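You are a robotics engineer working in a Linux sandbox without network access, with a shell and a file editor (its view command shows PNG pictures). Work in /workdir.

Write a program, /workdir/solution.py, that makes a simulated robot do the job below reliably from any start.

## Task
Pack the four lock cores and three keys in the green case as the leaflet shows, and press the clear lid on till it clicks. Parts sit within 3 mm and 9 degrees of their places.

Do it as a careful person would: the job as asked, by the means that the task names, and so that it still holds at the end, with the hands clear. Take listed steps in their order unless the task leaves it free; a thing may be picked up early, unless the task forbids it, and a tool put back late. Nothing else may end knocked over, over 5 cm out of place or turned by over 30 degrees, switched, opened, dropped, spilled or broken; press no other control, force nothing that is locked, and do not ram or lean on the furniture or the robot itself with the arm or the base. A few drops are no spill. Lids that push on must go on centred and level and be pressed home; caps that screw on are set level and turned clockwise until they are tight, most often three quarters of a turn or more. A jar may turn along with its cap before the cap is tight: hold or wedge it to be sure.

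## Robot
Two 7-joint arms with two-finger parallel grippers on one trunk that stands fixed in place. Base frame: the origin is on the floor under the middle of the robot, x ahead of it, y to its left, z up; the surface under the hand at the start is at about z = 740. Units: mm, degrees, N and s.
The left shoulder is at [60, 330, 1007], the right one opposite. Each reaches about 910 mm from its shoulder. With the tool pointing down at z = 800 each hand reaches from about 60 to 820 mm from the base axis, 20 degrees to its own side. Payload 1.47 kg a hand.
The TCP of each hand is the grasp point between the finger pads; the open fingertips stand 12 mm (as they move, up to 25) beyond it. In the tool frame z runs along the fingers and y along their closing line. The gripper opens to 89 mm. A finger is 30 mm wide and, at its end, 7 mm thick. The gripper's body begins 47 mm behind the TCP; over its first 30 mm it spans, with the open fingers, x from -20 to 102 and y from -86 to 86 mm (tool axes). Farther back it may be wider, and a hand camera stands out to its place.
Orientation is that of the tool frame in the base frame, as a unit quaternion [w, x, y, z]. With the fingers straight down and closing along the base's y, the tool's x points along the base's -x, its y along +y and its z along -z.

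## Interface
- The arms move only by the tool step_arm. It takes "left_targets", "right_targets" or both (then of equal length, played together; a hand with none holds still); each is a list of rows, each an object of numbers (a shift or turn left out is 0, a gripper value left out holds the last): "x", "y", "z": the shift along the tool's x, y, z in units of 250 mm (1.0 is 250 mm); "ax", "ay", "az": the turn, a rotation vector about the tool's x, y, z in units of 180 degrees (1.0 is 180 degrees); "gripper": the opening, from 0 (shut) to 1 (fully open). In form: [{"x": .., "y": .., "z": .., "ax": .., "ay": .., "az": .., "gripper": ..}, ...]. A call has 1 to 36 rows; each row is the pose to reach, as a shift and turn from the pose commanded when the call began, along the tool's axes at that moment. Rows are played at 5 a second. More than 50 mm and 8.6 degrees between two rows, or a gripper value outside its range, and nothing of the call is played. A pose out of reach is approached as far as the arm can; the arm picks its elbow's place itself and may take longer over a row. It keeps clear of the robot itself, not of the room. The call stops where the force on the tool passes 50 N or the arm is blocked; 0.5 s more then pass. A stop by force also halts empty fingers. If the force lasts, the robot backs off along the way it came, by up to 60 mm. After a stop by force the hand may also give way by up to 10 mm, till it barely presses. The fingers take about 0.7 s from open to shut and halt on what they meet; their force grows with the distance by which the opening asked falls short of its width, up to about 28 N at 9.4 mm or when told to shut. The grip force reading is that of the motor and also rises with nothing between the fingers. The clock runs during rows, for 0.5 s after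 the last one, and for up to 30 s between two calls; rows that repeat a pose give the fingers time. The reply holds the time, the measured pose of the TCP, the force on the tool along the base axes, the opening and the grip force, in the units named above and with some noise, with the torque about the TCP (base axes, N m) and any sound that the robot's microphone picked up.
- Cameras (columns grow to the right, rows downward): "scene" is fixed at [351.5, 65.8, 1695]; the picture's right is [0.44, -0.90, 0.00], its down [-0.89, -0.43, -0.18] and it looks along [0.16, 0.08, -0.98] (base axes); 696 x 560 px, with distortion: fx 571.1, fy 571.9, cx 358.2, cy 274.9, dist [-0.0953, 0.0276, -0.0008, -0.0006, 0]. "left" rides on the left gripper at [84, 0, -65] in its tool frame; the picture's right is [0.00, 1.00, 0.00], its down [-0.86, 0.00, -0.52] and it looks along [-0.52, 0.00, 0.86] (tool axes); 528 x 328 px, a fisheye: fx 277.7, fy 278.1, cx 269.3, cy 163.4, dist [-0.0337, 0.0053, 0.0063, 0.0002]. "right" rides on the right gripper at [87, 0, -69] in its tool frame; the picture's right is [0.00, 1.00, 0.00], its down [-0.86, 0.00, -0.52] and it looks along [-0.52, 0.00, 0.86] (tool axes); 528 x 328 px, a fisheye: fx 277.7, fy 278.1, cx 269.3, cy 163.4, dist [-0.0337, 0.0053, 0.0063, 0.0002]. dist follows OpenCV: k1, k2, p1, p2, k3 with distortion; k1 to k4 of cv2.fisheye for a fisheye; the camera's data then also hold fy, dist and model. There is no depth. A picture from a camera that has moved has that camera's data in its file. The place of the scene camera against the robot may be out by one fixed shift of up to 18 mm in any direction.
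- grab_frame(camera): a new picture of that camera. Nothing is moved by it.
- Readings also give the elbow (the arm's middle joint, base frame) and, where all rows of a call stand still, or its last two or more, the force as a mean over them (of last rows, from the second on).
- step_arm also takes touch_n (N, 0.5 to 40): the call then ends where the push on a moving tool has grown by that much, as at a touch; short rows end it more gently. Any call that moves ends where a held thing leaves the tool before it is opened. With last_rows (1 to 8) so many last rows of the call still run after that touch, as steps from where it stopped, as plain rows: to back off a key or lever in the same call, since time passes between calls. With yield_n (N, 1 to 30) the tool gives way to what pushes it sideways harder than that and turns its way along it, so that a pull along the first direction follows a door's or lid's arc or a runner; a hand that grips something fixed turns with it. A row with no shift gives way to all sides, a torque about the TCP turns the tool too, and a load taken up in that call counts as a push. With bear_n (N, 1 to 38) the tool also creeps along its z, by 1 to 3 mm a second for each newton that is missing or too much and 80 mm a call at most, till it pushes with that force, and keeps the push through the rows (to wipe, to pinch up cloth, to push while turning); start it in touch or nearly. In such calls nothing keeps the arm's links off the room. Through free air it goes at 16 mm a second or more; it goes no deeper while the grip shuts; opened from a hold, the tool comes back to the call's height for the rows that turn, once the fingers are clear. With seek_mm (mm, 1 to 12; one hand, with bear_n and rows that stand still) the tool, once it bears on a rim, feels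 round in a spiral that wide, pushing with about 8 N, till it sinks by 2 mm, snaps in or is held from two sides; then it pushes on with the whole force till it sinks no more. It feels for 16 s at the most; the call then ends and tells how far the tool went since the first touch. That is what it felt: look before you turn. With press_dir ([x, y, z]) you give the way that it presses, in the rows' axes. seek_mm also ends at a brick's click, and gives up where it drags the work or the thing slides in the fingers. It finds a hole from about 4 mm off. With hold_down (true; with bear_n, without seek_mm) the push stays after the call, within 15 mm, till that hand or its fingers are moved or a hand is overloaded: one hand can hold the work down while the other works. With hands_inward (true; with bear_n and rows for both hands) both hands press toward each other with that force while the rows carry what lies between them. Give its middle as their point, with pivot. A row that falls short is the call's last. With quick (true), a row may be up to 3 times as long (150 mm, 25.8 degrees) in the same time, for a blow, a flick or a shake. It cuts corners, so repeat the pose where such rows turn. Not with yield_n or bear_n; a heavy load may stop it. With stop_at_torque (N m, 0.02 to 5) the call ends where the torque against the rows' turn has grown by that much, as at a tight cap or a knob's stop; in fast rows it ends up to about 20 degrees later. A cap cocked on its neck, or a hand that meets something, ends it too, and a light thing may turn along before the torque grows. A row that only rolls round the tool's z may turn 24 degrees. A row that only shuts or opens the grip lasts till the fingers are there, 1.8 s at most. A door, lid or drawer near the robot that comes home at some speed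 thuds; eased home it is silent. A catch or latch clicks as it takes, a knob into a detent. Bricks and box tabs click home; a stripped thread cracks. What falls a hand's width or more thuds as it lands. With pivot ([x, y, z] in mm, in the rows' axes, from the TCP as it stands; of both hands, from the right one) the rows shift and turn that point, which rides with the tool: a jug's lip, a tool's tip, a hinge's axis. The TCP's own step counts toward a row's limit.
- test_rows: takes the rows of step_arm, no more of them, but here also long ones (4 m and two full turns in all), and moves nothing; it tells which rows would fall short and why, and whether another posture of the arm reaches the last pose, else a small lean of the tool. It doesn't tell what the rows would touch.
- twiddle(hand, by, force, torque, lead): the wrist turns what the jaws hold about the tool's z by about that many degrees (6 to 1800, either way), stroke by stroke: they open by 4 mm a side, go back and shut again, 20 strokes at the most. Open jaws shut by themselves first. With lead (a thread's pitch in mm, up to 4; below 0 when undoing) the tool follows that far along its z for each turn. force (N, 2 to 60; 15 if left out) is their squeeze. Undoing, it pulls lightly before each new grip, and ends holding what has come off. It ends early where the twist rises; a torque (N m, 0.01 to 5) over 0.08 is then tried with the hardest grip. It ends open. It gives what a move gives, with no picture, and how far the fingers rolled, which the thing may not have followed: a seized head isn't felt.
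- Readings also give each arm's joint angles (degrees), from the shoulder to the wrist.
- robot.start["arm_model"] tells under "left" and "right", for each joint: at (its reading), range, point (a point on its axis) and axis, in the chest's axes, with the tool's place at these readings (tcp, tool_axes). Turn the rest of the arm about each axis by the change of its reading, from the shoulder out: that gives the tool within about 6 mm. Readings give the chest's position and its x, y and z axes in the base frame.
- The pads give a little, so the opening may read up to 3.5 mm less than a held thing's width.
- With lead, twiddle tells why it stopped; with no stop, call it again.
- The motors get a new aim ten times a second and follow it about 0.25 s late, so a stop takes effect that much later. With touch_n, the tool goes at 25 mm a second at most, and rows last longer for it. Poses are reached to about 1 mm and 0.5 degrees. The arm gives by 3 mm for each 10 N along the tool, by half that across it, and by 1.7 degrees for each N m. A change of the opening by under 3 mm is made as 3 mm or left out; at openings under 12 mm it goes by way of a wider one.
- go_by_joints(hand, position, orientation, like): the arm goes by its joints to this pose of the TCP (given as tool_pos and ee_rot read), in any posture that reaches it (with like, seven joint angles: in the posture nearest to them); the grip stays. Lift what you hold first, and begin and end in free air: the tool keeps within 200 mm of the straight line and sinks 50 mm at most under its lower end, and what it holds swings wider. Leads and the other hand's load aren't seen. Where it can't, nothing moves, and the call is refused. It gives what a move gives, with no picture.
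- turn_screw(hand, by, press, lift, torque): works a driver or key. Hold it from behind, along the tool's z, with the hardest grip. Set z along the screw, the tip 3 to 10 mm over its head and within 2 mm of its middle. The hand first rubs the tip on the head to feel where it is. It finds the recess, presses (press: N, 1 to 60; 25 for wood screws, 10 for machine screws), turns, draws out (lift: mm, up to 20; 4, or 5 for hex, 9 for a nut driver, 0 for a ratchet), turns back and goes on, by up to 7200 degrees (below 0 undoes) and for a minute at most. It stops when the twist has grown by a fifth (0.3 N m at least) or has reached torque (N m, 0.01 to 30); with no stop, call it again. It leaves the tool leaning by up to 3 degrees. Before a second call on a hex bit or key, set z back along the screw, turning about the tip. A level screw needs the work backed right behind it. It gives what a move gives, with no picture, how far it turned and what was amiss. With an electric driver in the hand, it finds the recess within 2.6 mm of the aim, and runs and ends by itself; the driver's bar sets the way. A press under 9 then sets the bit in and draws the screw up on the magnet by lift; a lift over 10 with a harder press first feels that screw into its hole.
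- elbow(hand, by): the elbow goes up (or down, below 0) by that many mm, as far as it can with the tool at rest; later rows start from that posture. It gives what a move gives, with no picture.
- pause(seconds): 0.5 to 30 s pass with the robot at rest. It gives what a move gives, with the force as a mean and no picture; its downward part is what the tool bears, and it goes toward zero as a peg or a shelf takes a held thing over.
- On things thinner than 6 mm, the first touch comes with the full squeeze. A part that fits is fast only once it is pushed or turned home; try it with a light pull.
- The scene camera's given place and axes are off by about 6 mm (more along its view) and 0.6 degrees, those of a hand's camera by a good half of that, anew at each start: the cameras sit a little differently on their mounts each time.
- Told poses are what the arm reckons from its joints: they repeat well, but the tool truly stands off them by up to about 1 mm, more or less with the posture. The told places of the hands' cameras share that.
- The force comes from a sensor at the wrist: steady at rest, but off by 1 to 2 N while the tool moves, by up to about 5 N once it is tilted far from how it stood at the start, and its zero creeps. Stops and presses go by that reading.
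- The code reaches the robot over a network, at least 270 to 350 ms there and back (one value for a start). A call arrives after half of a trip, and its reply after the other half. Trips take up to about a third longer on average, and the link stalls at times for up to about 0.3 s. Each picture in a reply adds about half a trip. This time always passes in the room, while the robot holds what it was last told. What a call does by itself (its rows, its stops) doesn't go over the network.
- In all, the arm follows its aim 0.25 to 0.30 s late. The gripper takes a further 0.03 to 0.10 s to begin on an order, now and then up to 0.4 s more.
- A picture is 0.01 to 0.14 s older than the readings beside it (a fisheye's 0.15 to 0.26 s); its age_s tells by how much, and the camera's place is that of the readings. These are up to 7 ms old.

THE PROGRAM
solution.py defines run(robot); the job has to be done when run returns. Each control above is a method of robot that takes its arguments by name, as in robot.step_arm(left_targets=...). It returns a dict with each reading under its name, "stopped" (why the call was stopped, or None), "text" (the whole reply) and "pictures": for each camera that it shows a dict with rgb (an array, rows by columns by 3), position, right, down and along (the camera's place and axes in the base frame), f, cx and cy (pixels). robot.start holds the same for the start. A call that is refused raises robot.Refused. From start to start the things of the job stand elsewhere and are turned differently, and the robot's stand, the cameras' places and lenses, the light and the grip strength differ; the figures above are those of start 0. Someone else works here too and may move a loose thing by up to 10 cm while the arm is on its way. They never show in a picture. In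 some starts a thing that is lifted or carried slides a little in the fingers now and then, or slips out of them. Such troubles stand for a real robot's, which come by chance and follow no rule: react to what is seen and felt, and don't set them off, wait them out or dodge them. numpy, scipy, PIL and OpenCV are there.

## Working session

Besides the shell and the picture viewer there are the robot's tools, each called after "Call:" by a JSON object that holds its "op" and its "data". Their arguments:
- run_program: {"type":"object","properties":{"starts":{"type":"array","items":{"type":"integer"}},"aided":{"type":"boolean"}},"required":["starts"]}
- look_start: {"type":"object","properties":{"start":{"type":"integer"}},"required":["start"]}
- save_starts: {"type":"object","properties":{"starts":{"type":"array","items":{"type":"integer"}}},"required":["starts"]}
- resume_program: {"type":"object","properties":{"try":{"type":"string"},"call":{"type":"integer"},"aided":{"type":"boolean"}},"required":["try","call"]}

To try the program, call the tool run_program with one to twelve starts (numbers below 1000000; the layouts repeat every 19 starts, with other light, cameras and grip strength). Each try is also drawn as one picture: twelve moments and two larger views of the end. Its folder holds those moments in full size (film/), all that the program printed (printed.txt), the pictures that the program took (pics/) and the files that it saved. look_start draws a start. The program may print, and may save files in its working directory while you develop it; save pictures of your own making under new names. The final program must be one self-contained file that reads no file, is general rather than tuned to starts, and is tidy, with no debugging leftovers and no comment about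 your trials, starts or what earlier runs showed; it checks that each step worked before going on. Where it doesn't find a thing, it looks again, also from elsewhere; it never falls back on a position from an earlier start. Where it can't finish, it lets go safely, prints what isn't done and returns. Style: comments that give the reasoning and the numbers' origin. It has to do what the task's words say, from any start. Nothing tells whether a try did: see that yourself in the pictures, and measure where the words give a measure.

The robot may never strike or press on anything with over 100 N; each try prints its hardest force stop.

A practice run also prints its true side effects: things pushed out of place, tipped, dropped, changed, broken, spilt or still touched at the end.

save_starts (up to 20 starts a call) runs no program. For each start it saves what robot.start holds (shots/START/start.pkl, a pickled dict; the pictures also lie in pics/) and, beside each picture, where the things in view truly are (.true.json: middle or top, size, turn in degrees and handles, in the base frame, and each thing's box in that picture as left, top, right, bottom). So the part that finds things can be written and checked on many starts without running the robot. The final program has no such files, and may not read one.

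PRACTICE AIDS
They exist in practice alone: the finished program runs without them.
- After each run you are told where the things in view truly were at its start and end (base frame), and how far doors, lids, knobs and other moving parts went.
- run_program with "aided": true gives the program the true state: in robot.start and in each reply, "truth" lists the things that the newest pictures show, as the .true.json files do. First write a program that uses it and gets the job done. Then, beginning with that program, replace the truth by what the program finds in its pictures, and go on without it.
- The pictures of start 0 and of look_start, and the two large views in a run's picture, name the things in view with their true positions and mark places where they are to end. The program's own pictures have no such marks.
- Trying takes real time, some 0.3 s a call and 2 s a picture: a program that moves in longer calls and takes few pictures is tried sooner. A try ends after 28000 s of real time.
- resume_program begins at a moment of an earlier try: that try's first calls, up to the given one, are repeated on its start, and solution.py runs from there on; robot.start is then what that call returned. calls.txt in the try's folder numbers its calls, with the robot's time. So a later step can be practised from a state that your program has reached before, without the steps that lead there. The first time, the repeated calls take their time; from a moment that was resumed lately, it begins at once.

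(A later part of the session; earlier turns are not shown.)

```bash
cd /workdir/dev; cat p2_vision.py p3_find.py
```

```text
# ---------------------------------------------------------------- pictures

class View:
    """One picture and the camera that took it."""

    def __init__(self, picture, mount=Mount(Pose(), np.ones(3)), tool=None, opening=None):
        axes = np.array([picture["right"], picture["down"], picture["along"]], float).T
        self.told = Pose(picture["position"], Rotation.from_matrix(axes).as_matrix())
        self.camera = self.told @ mount.fix
        self.focal = np.array([picture["f"], picture["fy"]], float)
        self.middle = np.array([picture["cx"], picture["cy"]], float)
        self.dist = np.array(picture["dist"], float)
        self.fisheye = picture["model"] == "fisheye"
        # Each camera has its own brightness: scale the picture by its median.
        rgb = cv2.GaussianBlur(np.asarray(picture["rgb"], np.float32), (0, 0), 0.7)
        self.rgb = rgb * np.float32(110 / max(np.median(rgb), 20) / mount.cast)
        self.maps = {}
        self.free = np.zeros(rgb.shape[:2], np.uint8)
        self.free[3:-3, 3:-3] = 1
        if tool is not None:
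            rows, columns = np.indices(self.free.shape)
            self.free[np.hypot(columns - self.middle[0], rows - self.middle[1]) > 282] = 0  # the lens's rim
            self.free[-22:] = 0  # the gripper's body
            for low, high in gripper_boxes(opening)[3:]:
                self.hide(tool(corners(low, high)))

    def hide(self, points, margin=2):
        """Marks the outline of a solid, given by points on it, as blocking the view."""
        if self.camera.inverse()(points)[:, 2].min() > 5:
            hull = cv2.convexHull(np.round(self.project(points)).astype(np.int32))
            cv2.fillConvexPoly(self.free, hull, 0)
            cv2.polylines(self.free, [hull], True, 0, 2 * margin + 1)

    def project(self, points):
        return self.lens((np.asarray(points, float) - self.camera.p) @ self.camera.R)

    def lens(self, q):
        """The pixels of points given in the camera's own frame."""
        k = self.dist.tolist()
        if self.fisheye:
            r = np.hypot(q[..., 0], q[..., 1]) + 1e-9
            t = np.arctan2(r, q[..., 2])
            s = np.minimum(t * t, 2)
            flat = q[..., :2] * (t * (1 + s * (k[0] + s * (k[1] + s * (k[2] + s * k[3])))) / r)[..., None]
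        else:
            x, y = q[..., 0] / q[..., 2], q[..., 1] / q[..., 2]
            s = np.minimum(x * x + y * y, 1)
            g = 1 + s * (k[0] + s * (k[1] + s * k[4]))
            flat = np.stack([x * g + 2 * k[2] * x * y + k[3] * (s + 2 * x * x),
                             y * g + 2 * k[3] * x * y + k[2] * (s + 2 * y * y)], -1)
        return flat * self.focal.astype(q.dtype) + self.middle.astype(q.dtype)

    def sample(self, pixels, image=None):
        """The picture's values at these pixels, and whether each is in plain sight."""
        shape = pixels.shape[:-1]
        flat = pixels.astype(np.float32).reshape(-1, 2)
        flat = np.resize(flat, (-(-len(flat) // 1000), 1000, 2))  # remap takes no long rows
        count = int(np.prod(shape))
        image = self.rgb if image is None else image
        values = cv2.remap(image, flat, None, cv2.INTER_LINEAR).reshape((-1,) + image.shape[2:])[:count]
        seen = cv2.remap(self.free, flat, None, cv2.INTER_NEAREST).ravel()[:count] > 0
        return values.reshape(shape + image.shape[2:]), seen.reshape(shape)

    def covers(self, point):
        """Whether the point is within the picture's frame and seen steeply enough to be of use."""
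        return (unit(self.camera.p - point)[2] > 0.55 and (point - self.camera.p) @ self.camera.R[:, 2] > 0
                and (np.abs(self.project(point) - self.middle) < self.middle).all())

    def edge_maps(self, slack):
        """edge_strengths of the whole picture in percent, each spread over slack pixels; -1 where it is hidden."""
        if slack not in self.maps:
            disc = cv2.getStructuringElement(cv2.MORPH_ELLIPSE, (2 * slack + 1,) * 2)
            spread = (cv2.GaussianBlur(cv2.dilate(strength, disc), (0, 0), 0.4 + slack / 2)
                      for strength in edge_strengths(np.log(self.rgb + 10)))
            self.maps[slack] = np.array([np.where(self.free, 100 * strength + 0.5, -1).astype(np.int8) for strength in spread])
        return self.maps[slack]

    def from_above(self, frame, low, high, grain):
        """The picture as a map of the frame's xy plane: rows along x, columns along y."""
        x, y = np.meshgrid(np.arange(low[0], high[0], grain), np.arange(low[1], high[1], grain), indexing="ij")
        return self.sample(self.project(frame(np.stack([x, y, 0 * x], -1))))


def edge_strengths(colour):
    """0 to 1 for edges that run 0, 15, ... 165 degrees from the image's first axis toward its
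    second. Faint ones count as much as strong ones: steel is nearly as grey as the table."""
    first, second = (cv2.Sobel(colour, cv2.CV_32F, a, 1 - a) / 8 for a in (0, 1))
    change = [np.sqrt(((first * np.float32(s[0]) + second * np.float32(s[1])) ** 2).mean(-1)) for s in map(spoke, range(90, 270, 15))]
    return [np.clip((change[i] - change[i - 6]) / 0.05, 0, 1) for i in range(12)]


class Edges:
    """Points on a thing's edges, the edges' directions, and for each whether the picture
    is known to darken (1) or brighten (-1) toward the inside of its loop, or neither (0)."""

    def __init__(self, points, along, shade=0):
        self.points, self.along = np.asarray(points, float), np.asarray(along, float)
        self.shade = np.broadcast_to(shade, len(self.points))

    def __add__(self, other):
        return Edges(np.vstack([self.points, other.points]), np.vstack([self.along, other.along]),
                     np.r_[self.shade, other.shade])

    def __getitem__(self, which):
        return Edges(self.points[which], self.along[which], self.shade[which])

    def placed(self, pose):
        return Edges(pose(self.points), self.along @ pose.R.T, self.shade)


def line(a, b, count, shade=0):
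    a, b = np.array(a, float), np.array(b, float)
    return Edges(a + np.outer(np.arange(1, count + 1) / (count + 1), b - a), np.tile(unit(b - a), (count, 1)), shade)


def rectangle(middle, half, counts, shade=0):
    ring = np.array(middle, float) + [(sx * half[0], sy * half[1], 0) for sx, sy in ((1, -1), (1, 1), (-1, 1), (-1, -1))]
    sides = [line(ring[i], ring[(i + 1) % 4], counts[(i + 1) % 2], shade) for i in range(4)]
    return sum(sides[1:], sides[0])


def arc(middle, radius, count, first=0.0, span=360.0, shade=0):
    a = np.radians(first + span * (np.arange(count) + 0.5) / count)
    return Edges(np.array(middle, float) + radius * np.c_[np.cos(a), np.sin(a), 0 * a],
                 np.c_[-np.sin(a), np.cos(a), 0 * a], shade)


class Solid:
    """A convex polygon (anticlockwise) drawn out along its frame's z. It is seen by its outline,
    and, if it is shiny, also by the edges of its end faces."""

    def __init__(self, ring, low, high, frame=Pose(), shiny=False):
        ring = np.c_[ring, np.zeros(len(ring))]
        sides = np.roll(ring, -1, 0) - ring
        normals = np.vstack([unit(np.cross(sides, Z)), -Z, Z])
        self.normals = normals @ frame.R.T
        self.offsets = (self.normals * frame(np.vstack([ring, low * Z, high * Z]))).sum(1)
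        lines, self.faces = [], []
        for i, (a, side) in enumerate(zip(ring, sides)):
            for start, run, other in ((a + low * Z, side, -2), (a + high * Z, side, -1),
                                      (a + low * Z, (high - low) * Z, (i - 1) % len(ring))):
                lines.append(line(start, start + run, max(1, int(np.linalg.norm(run) / 2.5))))
                self.faces += [(i, other)] * len(lines[-1].points)
        self.edges, self.faces = sum(lines[1:], lines[0]).placed(frame), np.array(self.faces)
        self.creases = shiny & (self.faces[:, 1] < 0)

    def seen_from(self, eye):
        first, second = (self.normals @ eye > self.offsets)[self.faces].T
        return self.edges[(first != second) | (first & self.creases)]

    def hides(self, points, eye):
        """Whether the way from each point to the eye leads through the solid."""
        pace, room = (eye - points) @ self.normals.T + 1e-9, self.offsets - points @ self.normals.T
        enter, leave = np.where(pace < 0, room / pace, 0).max(1), np.where(pace > 0, room / pace, 1).min(1)
        return leave > np.maximum(enter, 0)


def disc(radius):
    return [radius * spoke(a)[:2] for a in range(0, 360, 15)]


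def edge_normals(view, edges):
    """Each edge point's pixel, and the direction across the edge there."""
    pixels = view.project(edges.points)
    along = unit(view.project(edges.points + 0.3 * edges.along) - pixels)
    return pixels, np.stack([-along[..., 1], along[..., 0]], -1)


def edge_profiles(view, edges, offsets):
    """How sharply the picture changes across each edge point, at these offsets (px) from it."""
    pixels, across = edge_normals(view, edges)
    middle = pixels[..., None, :] + offsets[:, None] * across[..., None, :]
    ahead, seen_ahead = view.sample(middle + 0.75 * across[..., None, :])
    behind, seen_behind = view.sample(middle - 0.75 * across[..., None, :])
    change, shade = ahead - behind, edges.shade[:, None]
    sharp = np.where(shade == 0, np.sqrt((change ** 2).mean(-1)), shade * change.mean(-1))
    return pixels, across, sharp, (seen_ahead & seen_behind).all(-1)


def find_edges(view, edges, reach):
    """The clearest edge within reach (px) of each point: its pixel, its normal, whether it
    was found and whether the point is in sight."""
    offsets = np.arange(-reach - 0.5, reach + 0.6, 0.5)
    pixels, across, sharp, seen = edge_profiles(view, edges, offsets)
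    peaks = (sharp[:, 1:-1] >= sharp[:, :-2]) & (sharp[:, 1:-1] > sharp[:, 2:])
    best = (peaks * sharp[:, 1:-1] * (1 - 0.5 * (offsets[1:-1] / reach) ** 2)).argmax(1) + 1
    a, b, c = (sharp[np.arange(len(best)), best + i] for i in (-1, 0, 1))
    offset = offsets[best] + 0.25 * (a - c) / np.minimum(a - 2 * b + c, -1e-6)
    return pixels + offset[:, None] * across, across, seen & (b >= a) & (b > c) & (b > 3), seen


def fit_edges(views, model, start, doubt, reaches=(4, 2.5, 1.5, 1.5)):
    """Adjusts numbers until model(numbers, view) lies on the pictures' edges. doubt is how far
    each may be from start. Returns them, and the share of the points in sight that agree."""
    numbers, start, doubt = np.array(start, float), np.array(start, float), np.array(doubt, float)
    for reach in reaches:
        found = [find_edges(view, model(numbers, view), reach) for view in views]

        def misses(trial):
            return np.concatenate([((view.project(model(trial, view).points) - pixels) * across).sum(1)[good]
                                   for view, (pixels, across, good, _) in zip(views, found)])

        def residuals(trial):
            miss = misses(trial)
            scale = reach / 4  # misses beyond this count less and less
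            return np.r_[np.sign(miss) * scale * np.sqrt(np.log1p((miss / scale) ** 2)), 0.5 * (trial - start) / doubt]

        numbers = least_squares(residuals, numbers, x_scale=doubt, diff_step=None, max_nfev=12).x
    in_sight = sum(seen.sum() for *_, seen in found)
    return numbers, (np.abs(misses(numbers)) < 0.8).sum() / max(in_sight, 15)


# ---------------------------------------------------------------- the kit

# Sizes are in mm, measured in calibrated close-ups. The case's frame has its origin in the
# middle of the foam's top, x from the cores' row to the keys' row, y to the left.
TABLE, BOARD, FOAM = 740.0, 749.0, 776.0  # heights of the tops
HOLES = [np.array([-12.0, y, 0]) for y in (42, 14, -14, -42)]
SLOTS = [np.array([15.0, y, 0]) for y in (38, 0, -38)]  # black, black, brass (by the yellow tag)
KEY_STANDS = [(-27.4, -110, 21), (-27.4, -165, 21), (32.6, -137.3, 21)]  # the tops of the keys in them
CASE_EDGES = sum([arc(hole, 7.3, 16, shade=1) for hole in HOLES]
                 + [rectangle(slot, (1.4, 4), (2, 5), 1) for slot in SLOTS]
                 + [rectangle((21.75, -38, 0), (2.4, 11.2), (2, 8), -1)],
                 rectangle((0, 0, 0), (26, 59), (10, 20)))
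BOARD_HALF, CASE_ON_BOARD = (130, 230), (-50, 0)


def find_board(views):
    """The wooden board's pose, or None. Wood is the one large thing that is much redder
    than it is blue: take the rectangle of the board's size that holds most of it."""
    low, high, grain = np.array([250.0, -650.0]), (1100, 650), 4.0
    size = tuple(int(2 * half / grain) for half in BOARD_HALF[::-1])
    best = 0.4, None
    for yaw in range(-12, 13, 2):
        frame, wood = level((0, 0, BOARD), yaw), 0
        for view in views:
            rgb, seen = view.from_above(frame, low, high, grain)
            warmth = np.log((rgb[..., 0] + 5) / (rgb[..., 2] + 5))
            wood |= seen & (warmth > np.median(warmth[seen]) + 0.15) & (rgb[..., 0] > rgb[..., 1])
        share = cv2.blur(wood.astype(np.float32), size, borderType=cv2.BORDER_CONSTANT)
        if share.max() > best[0]:
            middle = low + grain * np.argwhere(share > share.max() - 0.002).mean(0)
            best = share.max(), frame @ Pose((*middle, 0))
    return best[1]


def spot_case(view, guess, reach=45):
    """A first place for the case: where the picture is darker in the holes and slots than on
    the foam round them, and the foam darker than the tag."""
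    marks = np.array(HOLES + SLOTS + [(21.75, -38, 0)])
    inner = marks[:, None] + np.array([[(0, y, 0) for y in np.linspace(-s, s, 4)] for s in [4.5] * 4 + [2.5] * 3 + [8]])
    around = np.array([[(a, 0, 0), (-a, 0, 0), (0, b, 0), (0, -b, 0)] for a, b in [(10, 10)] * 4 + [(4, 7)] * 3 + [(3.5, 14)]])
    steps = np.arange(-reach, reach + 0.1, 1.0)
    shifts = np.stack([*np.meshgrid(steps, steps), np.zeros((len(steps),) * 2)], -1).reshape(-1, 1, 1, 3)
    grey, best = np.log(view.rgb.mean(2) + 8), (0, None)
    for yaw, height in itertools.product((-3, 0, 3), (-6, 0, 6)):
        frame = guess @ level((0, 0, height), yaw)
        inside, seen = view.sample(view.project(frame(inner + shifts)), grey)
        outside, _ = view.sample(view.project(frame(marks[:, None] + around + shifts)), grey)
        contrast = (np.median(outside, -1) - inside.mean(-1)) * ([1] * 7 + [-1])
        score = (np.clip(contrast, -0.4, 0.4) * seen.all(-1)).mean(-1)
        if score.max() > best[0]:
            best = score.max(), frame @ Pose(shifts[score.argmax(), 0, 0])
    return best[1] if best[0] > 0.2 else None


def fit_case(views, guess, reaches=(4, 2.5, 1.5, 1.5)):
    """The case's pose, and how well its edges agree with the pictures."""
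    numbers, agreement = fit_edges(views, lambda n, _: CASE_EDGES.placed(level(n[:3], n[3])),
                                   [*guess.p, guess.yaw], [3, 3, 1, 1], reaches)
    return level(numbers[:3], numbers[3]), agreement


def calibrate(views, guess):
    """A hand camera's Mount and the case's pose, from views of the case with the hand turned
    this way and that, or None. The told axes are far better than such views could make them."""
    pairs = []
    for view in views:
        spot = spot_case(view, guess)
        if spot is not None:
            case, agreement = fit_case([view], spot, (6, 4, 2.5, 1.5, 1.5))
            if agreement > 0.55:
                pairs.append((view, find_edges(view, CASE_EDGES.placed(case), 1.5), case))
    if len(pairs) < 3:
        return None

    def unpack(n):
        return Pose(n[:3], Rotation.from_rotvec(n[3:6], degrees=True).as_matrix()), level(n[6:9], n[9])

    def residuals(n):
        fix, case = unpack(n)
        misses = [n[:6] / [1, 1, 2, 0.05, 0.05, 0.03], [(n[8] - FOAM) / 0.1]]
        for view, (pixels, across, good, _), _ in pairs:
            view.camera = view.told @ fix
            miss = ((view.project(case(CASE_EDGES.points)) - pixels) * across).sum(1)[good]
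            misses.append(miss / (1 + miss ** 2) ** 0.25)
        return np.concatenate(misses)

    numbers = least_squares(residuals, [0] * 6 + [*pairs[0][2].p, pairs[0][2].yaw]).x
    if np.median(np.abs(residuals(numbers))) > 0.8:
        return None
    fix, case = unpack(numbers)
    grey_strip = case(line((4, -50, 0), (4, 50, 0), 20).points)  # the foam between the rows
    cast = np.median([view.sample(view.project(grey_strip))[0] for view, _, _ in pairs], (0, 1))
    return Mount(fix, cast / cast.mean()), case


# ---------------------------------------------------------------- finding the loose things

class Chart:
    """A level patch of the room, cut into cells, on which the pictures vote. A thing's face
    has its true size and place here, in every picture, if it lies at the chart's height."""

    def __init__(self, middle, half, grain):
        self.frame, self.grain = Pose(middle), grain
        self.half = np.ceil(np.array(half) / grain) * grain
        x, y = np.meshgrid(*(np.arange(-h, h, grain) for h in self.half), indexing="ij")
        self.points = self.frame(np.stack([x, y, 0 * x], -1))

    def at(self, image, offset):
        """For each cell, the image's value this far (mm) from it."""
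        shift = np.float32([[1, 0, offset[1] / self.grain], [0, 1, offset[0] / self.grain]])
        return cv2.warpAffine(image, shift, image.shape[1::-1], flags=cv2.INTER_LINEAR | cv2.WARP_INVERSE_MAP,
                              borderMode=cv2.BORDER_REPLICATE)

    def vote(self, views, judge, margin, slack=1):
        """The mean over the pictures of judge(chart, log colours), a list of score maps. Steep
        looks count most, and a picture may be off by slack cells."""
        total, weights = 0.0, np.zeros(self.points.shape[:2], np.float32)
        for view in views:
            rgb, seen = view.sample(view.project(self.points))
            seen = cv2.erode(seen.astype(np.uint8), np.ones((2 * int(margin / self.grain) + 1,) * 2))
            steepness = unit(view.camera.p - self.points)[..., 2].astype(np.float32)
            weight = seen * (steepness > 0.45) * steepness ** 4
            scores = [cv2.dilate(np.maximum(score, 0), np.ones((2 * slack + 1,) * 2))
                      for score in judge(self, np.log(rgb + 10))]
            total, weights = total + weight * np.array(scores), weights + weight
        return total / (weights + 0.005)


def face_score(chart, colour):
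    """A core's face: an even disc of 17 mm. It mirrors the lamp and is then white, or else is
    as grey as the table and shows its keyway, a dark bar of 8 by 2.5 mm just off the middle."""
    spokes = [spoke(a) for a in np.arange(0, 360, 22.5)]
    inner = np.array([chart.at(colour, 6.5 * s) for s in spokes])
    grey, mean = colour.mean(2), inner.mean(0)
    face, rim, uneven, steps = mean.mean(2), 0, 0, []
    for s, value in zip(spokes, inner):
        step = value - chart.at(colour, 10.5 * s)
        rim += np.minimum(np.sqrt((step ** 2).mean(2)) / 0.08, 1) / len(spokes)
        uneven += np.sqrt(((value - mean) ** 2).mean(2)) / len(spokes)
        steps.append(step.mean(2))
    white = np.partition(steps, 1, axis=0)[1]
    bar = np.max([np.minimum(face, np.minimum(chart.at(grey, 5 * s), chart.at(grey, -2.5 * s)) + 0.15)
                  - np.max([chart.at(grey, 1.3 * s + t * np.cross(Z, s)) for t in (-2.7, 0, 2.7)], 0)
                  for s in spokes], 0)
    marks = np.minimum(np.clip(white / 0.3, 0, 1) + np.clip(bar / 0.5, 0, 1), 1)
    warm = mean[..., 0] - mean[..., 2]
    # Holes are darker than 4.2 (half the picture's median), wood is warmer than 0.25.
    return [0.6 * rim + marks - 5 * uneven - 3 * np.maximum(4.2 - face, 0) - 3 * np.maximum(warm - 0.25, 0)]


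def streak_score(chart, colour, headings):
    """A lying core, for each heading: the lamp makes a bright streak of its whole length
    between dark flanks, which ends with the core."""
    grey, scores = colour[..., 2], []  # in blue, wood and brass are dark
    for along in map(spoke, headings):
        across = 4.7 * np.cross(Z, along)
        ridge = np.minimum(grey - np.maximum(chart.at(grey, across), chart.at(grey, -across)), 0.7)
        stations = [chart.at(ridge, t * along) for t in (-10, -5, 0, 5, 10)]
        beyond = np.maximum(*(chart.at(ridge, t * along) for t in (-18, 18)))
        scores.append(1.5 * (np.min(stations, 0) + np.mean(stations, 0) - np.maximum(beyond, 0)))
    return scores


def peaks(chart, scores, least):
    """(score, place, index of the score map) of the local maxima above least."""
    best = scores.max(0)
    found = np.argwhere((best > least) & (best == cv2.dilate(best, np.ones((7, 7)))))
    return [(best[i, j], chart.points[i, j], scores[:, i, j].argmax()) for i, j in found]


def find_leaflet(views, board):
    """The foot of the leaflet behind the board, where the table gives way to white paper."""
    def brightening(chart, colour):
        return [np.minimum(chart.at(colour, 3 * board.R[:, 0]) - chart.at(colour, -3 * board.R[:, 0]), 0.4).mean(2)]

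    chart = Chart((*board((175, 0, 0))[:2], TABLE), (70, 110), 1.0)
    score, best = chart.vote(views, brightening, 4, 0)[0], (0.2, None)
    for x, yaw in itertools.product(range(142, 210), range(-8, 9)):
        foot = board @ level((x, 0, TABLE - BOARD), yaw)
        cells = (foot(np.outer(np.arange(-90, 91, 10), Y)) - chart.points[0, 0]).round().astype(int)
        value = score[cells[:, 0].clip(0, len(score) - 1), cells[:, 1]].mean()
        if value > best[0]:
            best = value, foot @ Pose((-4, 0, 0))  # the paper's thickness and the blur
    return best[1]
```

```bash
cd /workdir/dev; cat p4_things.py; cat t_38.py
```

```text
# ---------------------------------------------------------------- what is in the way

# An upright obstacle that reaches down to the table: a rectangle, grown all round by a radius.
Block = namedtuple("Block", "x y yaw half_x half_y top radius")


def block(frame, middle, half, top):
    return Block(*frame((*middle, 0))[:2], frame.yaw, *half, top, 0)


def distances(blocks, points):
    """The distance (below 0: depth) of each point to each block."""
    x, y, yaw, half_x, half_y, top, radius = np.array(blocks, np.float32).T[..., None]
    points = np.asarray(points, np.float32).reshape(-1, 3)
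    dx, dy, above = points[:, 0] - x, points[:, 1] - y, points[:, 2] - top
    cos, sin = np.cos(np.radians(yaw)), np.sin(np.radians(yaw))
    u, v = np.abs(dx * cos + dy * sin) - half_x, np.abs(dy * cos - dx * sin) - half_y
    aside = np.hypot(np.maximum(u, 0), np.maximum(v, 0)) + np.minimum(np.maximum(u, v), 0) - radius
    return np.where((aside > 0) & (above > 0), np.hypot(aside, above), np.maximum(aside, above))


class Room:
    """The kit's fixtures and the board's neighbours, placed by the case, and the loose things."""

    def __init__(self, case):
        self.things = []
        self.place(case)
        self.leaflet = self.board @ Pose((148, 0, TABLE - BOARD))  # as near as it can stand, till it is seen

    def place(self, case):
        self.case = level((*case.p[:2], FOAM), case.yaw)
        self.board = board = self.case @ Pose((-CASE_ON_BOARD[0], -CASE_ON_BOARD[1], BOARD - FOAM))
        self.whole = board((-70, 0, 0)), (230, 375)  # middle and half size of the patch that things may be in
        self.floors = [block(board, (0, 0), (2000, 2000), TABLE), block(board, (0, 0), BOARD_HALF, BOARD)]
        self.foam, self.base = block(case, (0, 0), (26, 59), FOAM), block(case, (0, 0), (29.5, 62.5), 762)
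        self.jig = [block(case, (0, y), (38.5, 12), 755.5) for y in (40, -40)] + [block(case, (0, 0), (17, 71.5), 755.5)]
        self.holders = [block(case, (x, 150), (13, 42), 763) for x in (35, -25)]
        self.stands = [block(case, (-25, -138), (8, 41), 763), block(case, (35, -138), (8, 14), 763)]
        self.neighbours = [block(board, (0, 540), (140, 180), 786), block(board, (0, 540), (120, 150), 895),
                           block(board, (40, -520), (200, 150), 781)]  # basket, its heap, folded shirts

    @property
    def cruise(self):
        """A height clear of the whole kit, on which the lid reaches 808, and of anything stood on end."""
        return max([826] + [thing.block().top + 15 for thing in self.things if not thing.lost])

    def blocks(self, without=None, graze=0):
        """graze lowers their tops, for fingertips that may go right down to what a thing lies on."""
        kit = self.floors + [self.foam, self.base] + self.jig + self.holders + self.stands
        kit += [thing.block() for thing in self.things if thing is not without and not thing.lost]
        return [part._replace(top=part.top - graze) for part in kit] + self.neighbours

    def gaps(self, points, blocks):
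        """How far the points stay from each block, and from the leaflet, which leans back 20 degrees."""
        paper = self.leaflet.inverse()(points) @ (turn(Y, 20) @ -X)
        return np.r_[distances(blocks, points).min(1), paper.min()]

    def heights(self, points, without=None, margin=-2):
        """The highest top within margin of each point. As it stands, that is what a thing would rest on:
        one that touches a wall lies beside it, and the base's ledge is too narrow to bear it."""
        blocks = [part for part in self.blocks(without) if margin > 0 or part != self.base]
        under = distances(blocks, points * [1, 1, 0]) < margin
        return (under * np.array([[b.top] for b in blocks])).max(0).reshape(points.shape[:-1])

    def relief(self, thing):
        """A quick function that tells how far points round this thing have to be lifted to clear all else."""
        chart = Chart(thing.middle, (thing.size + 170,) * 2, 1.0)
        heights = self.heights(chart.points, thing, 2.8) + 0.5

        def lift(points):
            cells = np.round(points - chart.points[0, 0]).astype(int).clip(0, len(heights) - 1)
            return max((heights[cells[..., 0], cells[..., 1]] - points[..., 2]).max(), 0)

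        return lift

    def bare(self, points, height, room=4):
        """Where a core could rest at this height, with so much room round its middle."""
        on = distances([self.floors[1], self.foam], points * [1, 1, 0])
        ground = {TABLE: on[0] > 4, BOARD: (on[0] < 2) & (on[1] > 0), FOAM: on[1] < 0}[height]
        others = self.stands + self.neighbours + [t.block() for t in self.things if t.packed or (isinstance(t, Lid) and not t.lost)]
        ground &= distances(others + [self.base] * (height != FOAM), points * [1, 1, 0]).min(0) > room
        return (ground & (self.leaflet.inverse()(points)[..., 0].ravel() < -room)).reshape(points.shape[:-1])

    def free_spots(self, thing):
        """Places on the bare table in front of the board, to set a thing down in between."""
        spots = [self.board((-200, y, TABLE - BOARD)) for y in (40, -40, 120, -120, 200)]
        return [spot for spot in spots if all(np.linalg.norm((other.middle - spot)[:2]) > 40 + thing.size + other.size
                                              for other in self.things if other is not thing and not other.lost)]


# ---------------------------------------------------------------- the things to pack

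# Where a thing can be pinched, in its own frame: the point between the pads and their closing
# line; what the jaws then read, and their openings before and after; how far up the pads the point
# should be. A hold with a cost is a makeshift, only good for moving the thing to a better place.
Hold = namedtuple("Hold", "point axis width opening release bite cost")
# A hand's pose on a Hold, in the thing's frame. low: the fingertips go down to the ground.
# With a shift it is no grip at all, but a push with the shut fingertips.
Grip = namedtuple("Grip", "hold tool cost low shift", defaults=[None])
SCOOP, PUSH = 10, 16  # the costs of the best grip that is on no Hold, and of the best push
PITCHES = [sign * pitch for pitch in (6, 12, 18, 24, 30, 36, 45, 55, 65) for sign in (1, -1)] + [0]


def pinch_misfit(points):
    """How badly the pads would hold a body with these points (tool axes, from between the fingertips).
    It slips out if it is met on a slant or by the pads' very edges, or widens beyond them."""
    bites = np.c_[15 - np.abs(points[:, 0]), -points[:, 2]]
    within, near = (bites.min(1) > margin for margin in (1, -2))
    if within.sum() < 4:
        return np.inf
    part, shallow = points[within], np.maximum((8, 4) - bites[within], 0) @ (2, 3)
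    low, high = part[:, 1].min(), part[:, 1].max()
    sides = part[:, 1] < low + 0.8, part[:, 1] > high - 0.8
    slant = np.linalg.norm(part[sides[0], None, ::2] - part[sides[1], ::2], axis=2).min() / (high - low + 3)
    widening = np.ptp(points[near, 1]) - (high - low)
    return 30 * slant + max(shallow[side].min() for side in sides) + 5 * widening + abs(low + high) / 2


def resting(tilts, spins=(0,), step=15):
    """Attitudes, with the thing spun about its own z, tipped by tilt, and headed every way."""
    return [turn(Z, yaw) @ turn(Y, tilt) @ turn(Z, spin) for tilt in tilts for spin in spins for yaw in range(0, 360, step)]


class Thing:
    """Its frame has the origin in the middle of its top, and z up, as it stands in the case.
    Its attitudes are: standing; fallen, on level ground; askew, leaning on something."""
    spins = (0, 180)  # turns about z that leave it looking the same
    shorts = (0, 4, 8, 12)  # how far short of its seat it may be let go, to sink by itself
    distance, grain = 85, 3.0  # from the TCP for a close look; step of a search
    inside = np.zeros((0, 3))  # points of a known colour
    packed, lost, unsure = False, True, False  # unsure: packed, but there has been a mishap since
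    snags = moves = 0

    def __init__(self, room, pose):
        self.room, self.pose = room, pose
        self.centre = -self.height / 2 * Z
        self.box = np.array([(-self.half[0], -self.half[1], -self.height), (*self.half, 0)])
        self.size = np.linalg.norm(self.box[1] - self.centre)
        self.points = np.vstack([solid.edges.points for solid in self.solids])
        self.failures = []  # where it was thought to be when a look or a grip did not find it
        self.bad_widths = []  # of the grips that have failed since it was last moved

    @property
    def upright(self):
        return self.pose.R[2, 2] > 0.997

    @property
    def middle(self):
        return self.pose(self.centre)

    def about(self, middle, R):
        return Pose(middle - R @ self.centre, R)

    def resting_on(self, spot, R):
        return self.about(spot - ((self.points - self.centre) @ R[2]).min() * Z, R)

    def block(self):
        points = self.pose(self.points)
        middle, size, yaw = cv2.minAreaRect(points[:, :2].astype(np.float32))
        return Block(*middle, yaw, size[0] / 2, size[1] / 2, points[:, 2].max(), 0)

    def alike(self, pose):
        """Poses in which it would look the same; a round thing that lies is not rolled."""
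        return [pose @ level((0, 0, 0), spin) for spin in (self.spins if pose.R[2, 2] > 0.997 else (0, 180))]

    def fit_to_pack(self, grip):
        """Whether this grip holds it truly enough to bring it into its seat."""
        return grip.hold.cost == 0 and self.upright

    def nests(self):
        """Poses in which it stands sunk in something."""
        return [self.room.case @ Pose(seat + (self.height - self.depth) * Z) for seat in self.seats]

    def grips(self):
        """The ways to take it as it lies. The pads may stand aside of the point, to get past a
        wall, or to take a low thing with the corner of a leaning finger."""
        grips, own = [], self.pose.inverse()
        for hold, side in itertools.product(self.holds, (1,) if self.upright else (1, -1)):
            point, axis = self.pose(hold.point), side * self.pose.R @ hold.axis
            if abs(axis[2]) > 0.55:
                continue
            height = max(point[2] - self.room.heights(point + np.outer((1, -1), hold.width / 2 * axis), self).max(), 1.4) - 0.5
            for pitch in PITCHES:
                R = attitude(heading(axis) - 90, pitch, np.degrees(np.arcsin(axis[2])))
                slope, steep, places = R[2, 0], -R[2, 2], []
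                corner = [(height * abs(slope) - 15) * np.sign(slope)] if height < 4 and pitch else []
                for aside in [0, 5, -5, 9, -9, 12, -12] + corner:
                    bite = (height - 15 * abs(slope) - aside * slope) / steep
                    if bite > min(3.5, 0.95 * height * steep):
                        places.append((aside, min(bite, hold.bite), bite < hold.bite))
                for aside, bite, low in places:
                    tool = own @ Pose(point - R @ (aside, 0, fingertip(hold.width) - bite), R)
                    grips.append(Grip(hold, tool, hold.cost + 0.6 * (abs(aside) - abs(places[0][0])), low))
        return grips

    def makeshifts(self):
        lift = self.room.relief(self)
        return self.scoops(lift) + ([] if self.upright else self.pushes(lift))

    def scoops(self, lift):
        """Makeshift grips, for when it lies too near something for any of its holds: level jaws come down
        as far as they can on both sides of some part of it, with nothing else between them."""
        grips, own, middle, points = [], self.pose.inverse(), self.middle * [1, 1, 0], self.pose(self.points)
        pitches = 6, -6, 18, -18, 35, -35  # never 0: fingertips that lie flat on the ground ride over a key's blade
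        for yaw, pitch, aside, play in itertools.product(range(0, 180, 15), pitches, range(-32, 33, 4), (9, 4)):
            flat = level(middle, heading(self.pose.R[:, 2]) + yaw) @ Pose(aside * X)
            part = flat.inverse()(points)
            part = part[np.abs(part[:, 0]) < 17]
            if len(part) < 4 or np.ptp(part[:, 1]) + play > FULL_OPENING:
                continue
            span, R = np.ptp(part[:, 1]), attitude(0, pitch)
            opening, tip = round(max(span + play, 12)), fingertip(span)
            tool = flat @ Pose((0, part[:, 1].min() + span / 2, part[:, 2].min() - 3) - tip * R[:, 2], R)
            up = lift(tool(np.vstack([gripper_skin(gap) + (tip - fingertip(gap)) * Z for gap in (opening, opening // 2, 0)])))
            tool = tool.shifted(up * Z)
            misfit = pinch_misfit(tool.inverse()(points) - tip * Z)
            if misfit < 32:  # worse ones hardly ever hold
                hold = Hold(None, None, span, opening, opening, 0, SCOOP)
                grips += [Grip(hold, own @ tool @ level((0, 0, 0), spin), SCOOP + misfit + 9 - play, up > 0) for spin in (0, 180)]
        return grips

    def pushes(self, lift):
        """Straight pushes that bring it out into the open, with the shut fingers' broad or narrow side."""
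        grips, own, points, tip = [], self.pose.inverse(), self.pose(self.points), fingertip(0)
        hold, passable = Hold(None, None, 0, 0, 0, 0, PUSH), np.maximum(points[:, 2] + 2, self.room.heights(points, self))
        around = self.pose(self.holds[0].point) + [radius * spoke(a) for radius in (10, 18, 26) for a in range(0, 360, 20)]
        sides = [(90, pitch, 7, 15) for pitch in (6, -6, 25, -25)] + [(0, pitch, 15, 7) for pitch in (-6, -20)]
        for angle, length in itertools.product(range(0, 360, 15), (15, 20, 25, 35, 50, 65)):
            way = level(self.middle * [1, 1, 0], self.room.case.yaw + angle)
            steps, part = np.arange(0, length + 1, 5)[:, None, None] * way.R[:, 0], way.inverse()(points)
            if (self.room.heights(points + steps, self) > passable).any():
                continue
            ground = self.room.heights(around + steps[-1], self, 2)
            crowding = (ground != np.median(ground)).mean() + (ground > BOARD).mean()
            for (yaw, pitch, ahead, across), aside in itertools.product(sides, range(-12, 13, 2)):
                rear, R = part[np.abs(part[:, 1] - aside) < across + 2, 0].min(initial=0), attitude(yaw, pitch)
                shank = 6.5 * (ahead < across and np.ptp(part[:, 2]) > 7)
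                tool = way @ Pose((rear - ahead - shank - 3, aside, part[:, 2].min() - 3) - tip * R[:, 2], R)
                first, up = (lift(tool(gripper_skin(0)) + moved) for moved in (0, steps))
                tool = tool.shifted(up * Z)
                met = tool.inverse()(points - steps[:4])
                if ((np.abs(met[..., :2]) < (14, 6)).all(-1) & (met[..., 2] < tip - 1)).any(0).sum() > 3:
                    cost = PUSH + 30 * crowding + abs(aside) / 2 + ahead / 5 + steps[-1, 0, 0] / 30 + 60 / length
                    grips += [Grip(hold, own @ tool @ level((0, 0, 0), spin), cost, first > max(up - 1, 0), steps[-1, 0])
                              for spin in (0, 180)]
< truncated lines 248-261 >
...if other is not solid:
                    shown[-1] = shown[-1][~other.hides(shown[-1].points, eye)]
        edges = sum(shown[1:], shown[0])
        sunk = self.room.heights(pose.p[None], self)[0] - pose.p[2] - 1 if pose.R[2, 2] > 0.997 else -self.height - 1
        return edges[edges.points[:, 2] > min(sunk, -10)]

    def matches(self, views, middle, half, kinds):
        """(likeness, pose) where it may be in a patch of the room, in so many kinds of attitude."""
        found = [polish(self, views, pose) for pose in self.nests() if (np.abs(pose.p - middle)[:2] < half).all()]
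        counts = np.ceil(np.array(half) / 45).astype(int)
        for tile in itertools.product(*map(range, counts)):
            spot = middle[:2] + ((2 * np.array(tile) + 1) / counts - 1) * half
            for attitudes in (self.standing, self.fallen, self.askew)[:kinds]:
                found += search(self, views, spot, half / counts, attitudes)
        return found

    def taken(self, places):
        """Which of these places for its middle belong to another thing of its kind, or to the board's neighbours."""
        others = [other.middle for other in self.room.things
                  if other is not self and type(other) is type(self) and not other.lost]
        apart = np.linalg.norm((places[:, None] - np.reshape(others, (-1, 3)))[..., :2], axis=2)
        return (apart < 11).any(1) | (distances(self.room.neighbours, places * [1, 1, 0]) < 6).any(0)

    def sightings(self, views, middle, half, kinds):
        """The best match at each place, best first. Failures near a place make it doubtful,
        but they don't rule out a match that is clearly better than clutter."""
        found, distinct = [], []
        for score, pose in self.matches(views, middle, np.array(half), kinds):
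            if not self.taken(pose(self.centre)[None])[0]:
                failures = sum(np.linalg.norm(pose(self.centre) - place) < 18 for place in self.failures)
                found.append((max(score - 0.05 * failures, self.least * (score > type(self).least + 0.11)), pose))
        for score, pose in sorted(found, key=lambda pair: -pair[0]):
            if all(np.linalg.norm(pose(self.centre) - other(self.centre)) > 18 for _, other in distinct):
                distinct.append((score, pose))
        return distinct

    def shows_in(self, view):
        """False if the picture shows that it is gone from its pose."""
        return not likeness(self, [view], self.middle[None], self.pose.R[None], 2)[0, 0] < self.least

    def settle(self, views, pose):
        """The pose, with what the outline leaves open decided."""
        return pose

    def measure(self, views, kinds):
        """Finds it again in close views and, if it is there, measures its pose. Returns its likeness."""
        score, pose = next(iter(self.sightings(views, self.middle, (18, 18), kinds)), (0, None))
        if score < self.least:
            return score
        pose = self.settle(views, pose)
        middle, edges = pose(self.centre), {view: self.edges(pose, view) for view in views}

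        def moved(numbers):
            return self.about(middle + numbers[:3], turn(Z, numbers[3]) @ pose.R)

        numbers, _ = fit_edges(views, lambda n, view: edges[view].placed(moved(n)), np.zeros(4), (2, 2, 1, 2), (3, 2, 1.5))
        # Where only its top face stands out from the ground, it seems to float a little.
        points = moved(numbers)(self.points)
        afloat = (points[:, 2] - self.room.heights(points, self)).min() if pose.R[2, 2] < 0.997 else 0
        self.pose = moved(numbers).shifted(-np.clip(afloat, 0, 3) * Z)
        return score


class Core(Thing):
    name, half, height = "lock core", (8.3, 8.3), 27
    seats, depth, push = HOLES, 15, 20  # mm into the foam; N to seat it
    spins, least = range(0, 360, 15), 0.55
    solids = [Solid(disc(8.2), -2.5, 0, shiny=True), Solid(disc(6.05), -27, -1, shiny=True)]
    standing, fallen = [np.eye(3)], resting([84]) + [turn(Y, 180)]  # lying, the thin end sags by 6 degrees
    askew = resting([30, 62, 100, 115])
    stages = [standing, resting([84], step=30)]
    holds = [Hold(-1.2 * Z, Y, 16.4, 30, 22.5, 7.5, 0), Hold(-22 * Z, Y, 12.2, 28, 22.5, 5, 6)]  # flange, body

    def block(self):
        return Block(*self.pose.p[:2], 0, 0, 0, self.pose.p[2], 8.3) if self.upright else super().block()

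    def matches(self, views, middle, half, kinds):
        """Steel on the grey table has a faint outline. Its shine is the surer sign, and adds to the likeness."""
        signs, headings = [], np.arange(0, 180, 15)
        for ground in (TABLE, BOARD, FOAM):
            faces, streaks = (Chart((*middle[:2], ground + up), half + 12, 1.5) for up in (self.height, 11))
            bare = self.room.bare(faces.points, ground) & (np.abs(faces.points - middle)[..., :2] < half).all(-1)
            if ground != FOAM:  # there, each slot looks like a keyway
                signs += [(score, Pose(point)) for score, point, _ in peaks(faces, bare * faces.vote(views, face_score, 6), 0.55)]
            scores = streaks.vote(views, lambda chart, colour: streak_score(chart, colour, headings), 8)
            signs += [(score, self.resting_on(point - 11 * Z, self.fallen[index + end]))
                      for score, point, index in peaks(streaks, bare * scores, 0.6) for end in (0, 12)]
        found = super().matches(views, middle, half, kinds) if max(half) < 150 else []
        for score, pose in sorted(signs, key=lambda sign: -sign[0])[:40]:
            like, pose = polish(self, views, pose)
            found.append((like + 0.3 * (score - 0.4), pose))
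        return found


class Key(Thing):
    height, depth, push, least = 48, 21, 15, 0.52
    seats, inside = SLOTS, np.array([(0, y, z) for y in (-7, 0, 7) for z in (-7, -11, -15)], float)
    standing, fallen = [turn(Y, -3)], resting([90]) + resting([78, 90, 102], [90]) + resting([180])[:12]
    askew = resting([78, 102]) + resting([60, 125], [0, 90]) + resting([80, 100], [-40, 40])
    # Flat or on edge with the head toward the robot, the hand can lean nearly in line with it.
    stages = [[turn(Z, yaw) @ turn(Y, -90) @ turn(Z, spin) for yaw in (0, 25, -25) for spin in (0, 90)]]

    def __init__(self, room, pose, brass):
        self.name, self.half, self.brass = *(("brass key", (1.45, 10.8)) if brass else ("black key", (2.5, 10.8))), brass
        flat = Pose(R=np.array([Y, Z, X]).T)
        # Right halves of the head (a plate with its corners cut off), the shoulder and the blade.
        self.solids = [Solid(half + [(-y, z) for y, z in half[::-1]], -thick, thick, flat) for half, thick in (
            ([(6.4, -20.5), (10.8, -16.1), (10.8, -4.1), (6.7, 0)], self.half[0]),
            ([(5, -25), (5, -19)], 1.15), ([(1.6, -48), (3.6, -45.5), (3.6, -24)], 1.1))]
        # By the head's faces; by its edges.
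        self.holds = [Hold(-9 * Z, X, 2 * self.half[0], 20, 14, 5, 0), Hold(-10 * Z, Y, 21.6, 32, 28, 5, 2)]
        super().__init__(room, pose)

    def fit_to_pack(self, grip):
        """It won't stand on the table, so it has to go in from wherever it lies level."""
        return grip.hold.cost < SCOOP and (self.upright or abs(self.pose.R[2, 2]) < 0.25)

    def nests(self):
        return super().nests() + [self.room.case @ Pose(top, self.standing[0]) for top in KEY_STANDS]

    def tint(self, colour):
        """How like its colour these log colours are, 0 to 1."""
        warmth = colour[..., 0] - colour[..., 2]
        if self.brass:
            return np.clip((warmth - 0.45) / 0.25 + np.maximum(colour[..., 0] - 5.3, 0) * 4, 0, 1)
        return np.clip((4.55 - colour.mean(-1)) / 0.3, 0, 1) * np.clip((0.25 - np.abs(warmth)) / 0.15, 0, 1)


class Lid(Thing):
    name, half, height = "lid", (29.4, 62.3), 47
    seats, depth, push, shorts = [np.zeros(3)], 15, 44, (0,)
    distance, grain, least, WALL = 115, 5.0, 0.5, 2.4
    solids = [Solid(corners((-29.4, -62.3), half)[[0, 2, 3, 1]], -47, -0.2)]
    standing, fallen = resting([0], step=10)[:18], resting([90], step=10)[:18] + resting([90], [90], 10)[:18]
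    askew = resting([15, 30, 75], step=10) + resting([12], [90], 10)
    # On its side or its back, it is first stood on end: each move can tip it by a quarter turn.
    stages = [[np.eye(3)], resting([90], [90], 30), resting([90, 180], step=90)]
    # Across it; the same with the closing line tilted, at the end of the arm's reach; from top to rim.
    holds = ([Hold(-11 * Z, X, 58.8, opening, 72, 10, 0) for opening in (76, 70)]
             + [Hold(np.array([0, y, z]), X, 58.8, 76, 72, 10, 3) for y in (0, 25, -25, 52, -52) for z in (-11, -36) if (y, z) != (0, -11)]
             + [Hold(z * Z, turn(Y, roll) @ X, 58.8, 88, 84, 10, 4) for z in (-14, -33) for roll in (12, -12, 20, -20, 28, -28)]
             + [Hold(np.array([x, y, -23.5]), Z, 47, 66, 62, 10, 3) for x in (24, -24) for y in (0, 57, -57)])

    def edges(self, pose, view):
        """It is clear, so all of its edges show; but the rim shows by its inside where the wall is seen from within."""
        edges, eye = rectangle((0, 0, -0.2), self.half, (8, 16)), pose.inverse()(view.camera.p)
        for axis, sign in itertools.product((0, 1), (1, -1)):
            out, along = sign * np.eye(3)[axis], np.eye(3)[1 - axis] * (self.half[1 - axis] - self.WALL)
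            within = eye @ out < self.half[axis] and eye[2] > -self.height
            middle = out * (self.half[axis] - self.WALL * within) - self.height * Z
            edges += line(middle - along, middle + along, (16, 8)[axis])
        outline = self.solids[0].seen_from(eye)
        return edges + outline[np.abs(outline.along[:, 2]) > 0.9][1::3]

    def settle(self, views, pose):
        """The outline is the same both ways up. A green line marks the rim, unless the lid stands on it."""
        def greenness(pose):
            ring, ridges = rectangle((0, 0, -46), (28.6, 61.5), (12, 24)).placed(pose), []
            for view in views:
                pixels, across = edge_normals(view, ring)
                rgb, seen = view.sample(pixels[:, None] + np.arange(-6, 7)[:, None] * across[:, None])
                green = np.log(rgb[seen.all(1)] + 10) @ (-0.5, 1, -0.5)
                ridges += list(green[:, 3:-3].max(1) - green[:, [0, -1]].max(1))
            return np.clip(np.array(ridges) / 0.06, 0, 1).mean() + 0.3 * (pose.R[2, 2] > 0.7)

        return max((pose, self.about(pose(self.centre), pose.R @ turn(Y, 180))), key=greenness)


# ---------------------------------------------------------------- finding a thing's pose

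def likeness(thing, views, middles, turns, slack):
    """How like the thing the pictures look at each of many poses that are near one another, 0 to 1:
    the share of its edges that show, and its colour. One score for each view; nan if out of sight."""
    mean, scores = thing.about(middles.mean(0), turns[0]), []
    for view in views:
        edges = thing.edges(mean, view)
        along = view.project(mean(edges.points + edges.along)) - view.project(mean(edges.points))
        directions = np.round(np.degrees(np.arctan2(along[:, 0], along[:, 1])) / 15).astype(int) % 12
        points = (np.vstack([edges.points, thing.inside]) - thing.centre) @ turns.transpose(0, 2, 1) @ view.camera.R
        pixels = view.lens(np.float32(points) + np.float32((middles - view.camera.p) @ view.camera.R)[:, None])
        columns, rows = (np.clip(pixels[..., i] + 0.5, 0, view.free.shape[1 - i] - 1).astype(np.int32) for i in (0, 1))
        count = len(directions)
        values = view.edge_maps(slack)[directions, rows[:, :count], columns[:, :count]]
        seen = (values >= 0).sum(1)
        score = np.maximum(values, 0).sum(1) / np.maximum(seen, 1) / 100
        if len(thing.inside):
            inside = rows[:, count:], columns[:, count:]
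            score *= 0.5 + 0.5 * thing.tint(np.log(view.rgb[inside] + 10)).mean(1)
            seen *= view.free[inside].all(1)
        scores.append(np.where(seen > 0.6 * count, score, np.nan))
    return np.array(scores)


def consensus(scores):
    """One score from those of the views. What few views see counts for less."""
    return np.nansum(scores, 0) / (np.maximum(np.isfinite(scores).sum(0), 1.5) + 0.15)


def polish(thing, views, pose, askew=False):
    """(likeness, a better pose nearby), by trying random changes that get smaller. Only a
    thing that is askew may change its tilt and height; that freedom is taken off its score."""
    middle, R, rng = pose(thing.centre), pose.R, np.random.default_rng(0)
    free = [1, 1, askew, askew, askew, pose.R[2, 2] < 0.997 or len(thing.standing) > 1]
    for scale in (1, 0.7, 0.45, 0.3, 0.2):
        changes = rng.normal(size=(150, 6)) * free * scale * (np.arange(150) > 0)[:, None]
        middles = middle + 0.6 * thing.grain * changes[:, :3]
        turns = Rotation.from_rotvec(changes[:, 3:] * thing.grain / thing.size).as_matrix() @ R
        scores = consensus(likeness(thing, views, middles, turns, int(0.7 * thing.grain * scale)))
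        best = np.argsort(-scores)[:4]
        middle, R = middles[best].mean(0), Rotation.from_matrix(turns[best]).mean().as_matrix()
    return scores.max() - 0.06 * askew, thing.about(middle, R)


def search(thing, views, middle, half, attitudes):
    """The best few (likeness, pose) of the thing, resting in these attitudes within half of middle."""
    spots = Chart((*middle, 0), half, thing.grain).points.reshape(-1, 3)
    spots = spots[~thing.taken(spots)]
    views = [view for view in views if view.covers(np.r_[middle, BOARD])]
    if not views or not len(spots):
        return []
    ground = Chart((*middle, 0), half + thing.size + 8, 1.0)
    heights, cells = thing.room.heights(ground.points, thing), np.round(spots - ground.points[0, 0]).astype(int)
    found = []
    for R in attitudes:
        points = (thing.points[::3] - thing.centre) @ R.T
        x, y = np.round(points[:, :2]).astype(int).T
        middles = spots + np.outer((heights[cells[:, :1] + x, cells[:, 1:2] + y] - points[:, 2]).max(1), Z)
        scores = consensus(likeness(thing, views, middles, R[None], round(0.7 * thing.grain)))
        found += [(scores[i], thing.about(middles[i], R)) for i in np.argsort(-scores)[:4]]
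    starts = []
    for _, pose in sorted(found, key=lambda pair: -pair[0]):
        if len(starts) < 6 and all(pose.gap(other)[0] > 2 * thing.grain or pose.gap(other)[1] > 20 for other in starts):
            starts.append(pose)
    return [polish(thing, views, pose, attitudes is thing.askew) for pose in starts]
from rp import *
r=Run('025_start136'); x=[x for x in r.shots if 'aim_at_case' in x['tag']][-1]; v=r.view(x); h=r.hands[x['cam']]; t0=time.time()
guesses=[h.case.shifted((a,b,0)) for a in range(-36,37,6) for b in range(-36,37,6)]
F=sorted((fit_case([v],g,(6,3,1.5)) for g in guesses),key=lambda f:-f[1]); print(time.time()-t0,[((c.p-h.case.p).round(1).tolist(),round(c.yaw-h.case.yaw,1),round(a,2)) for c,a in F[:6]])
```

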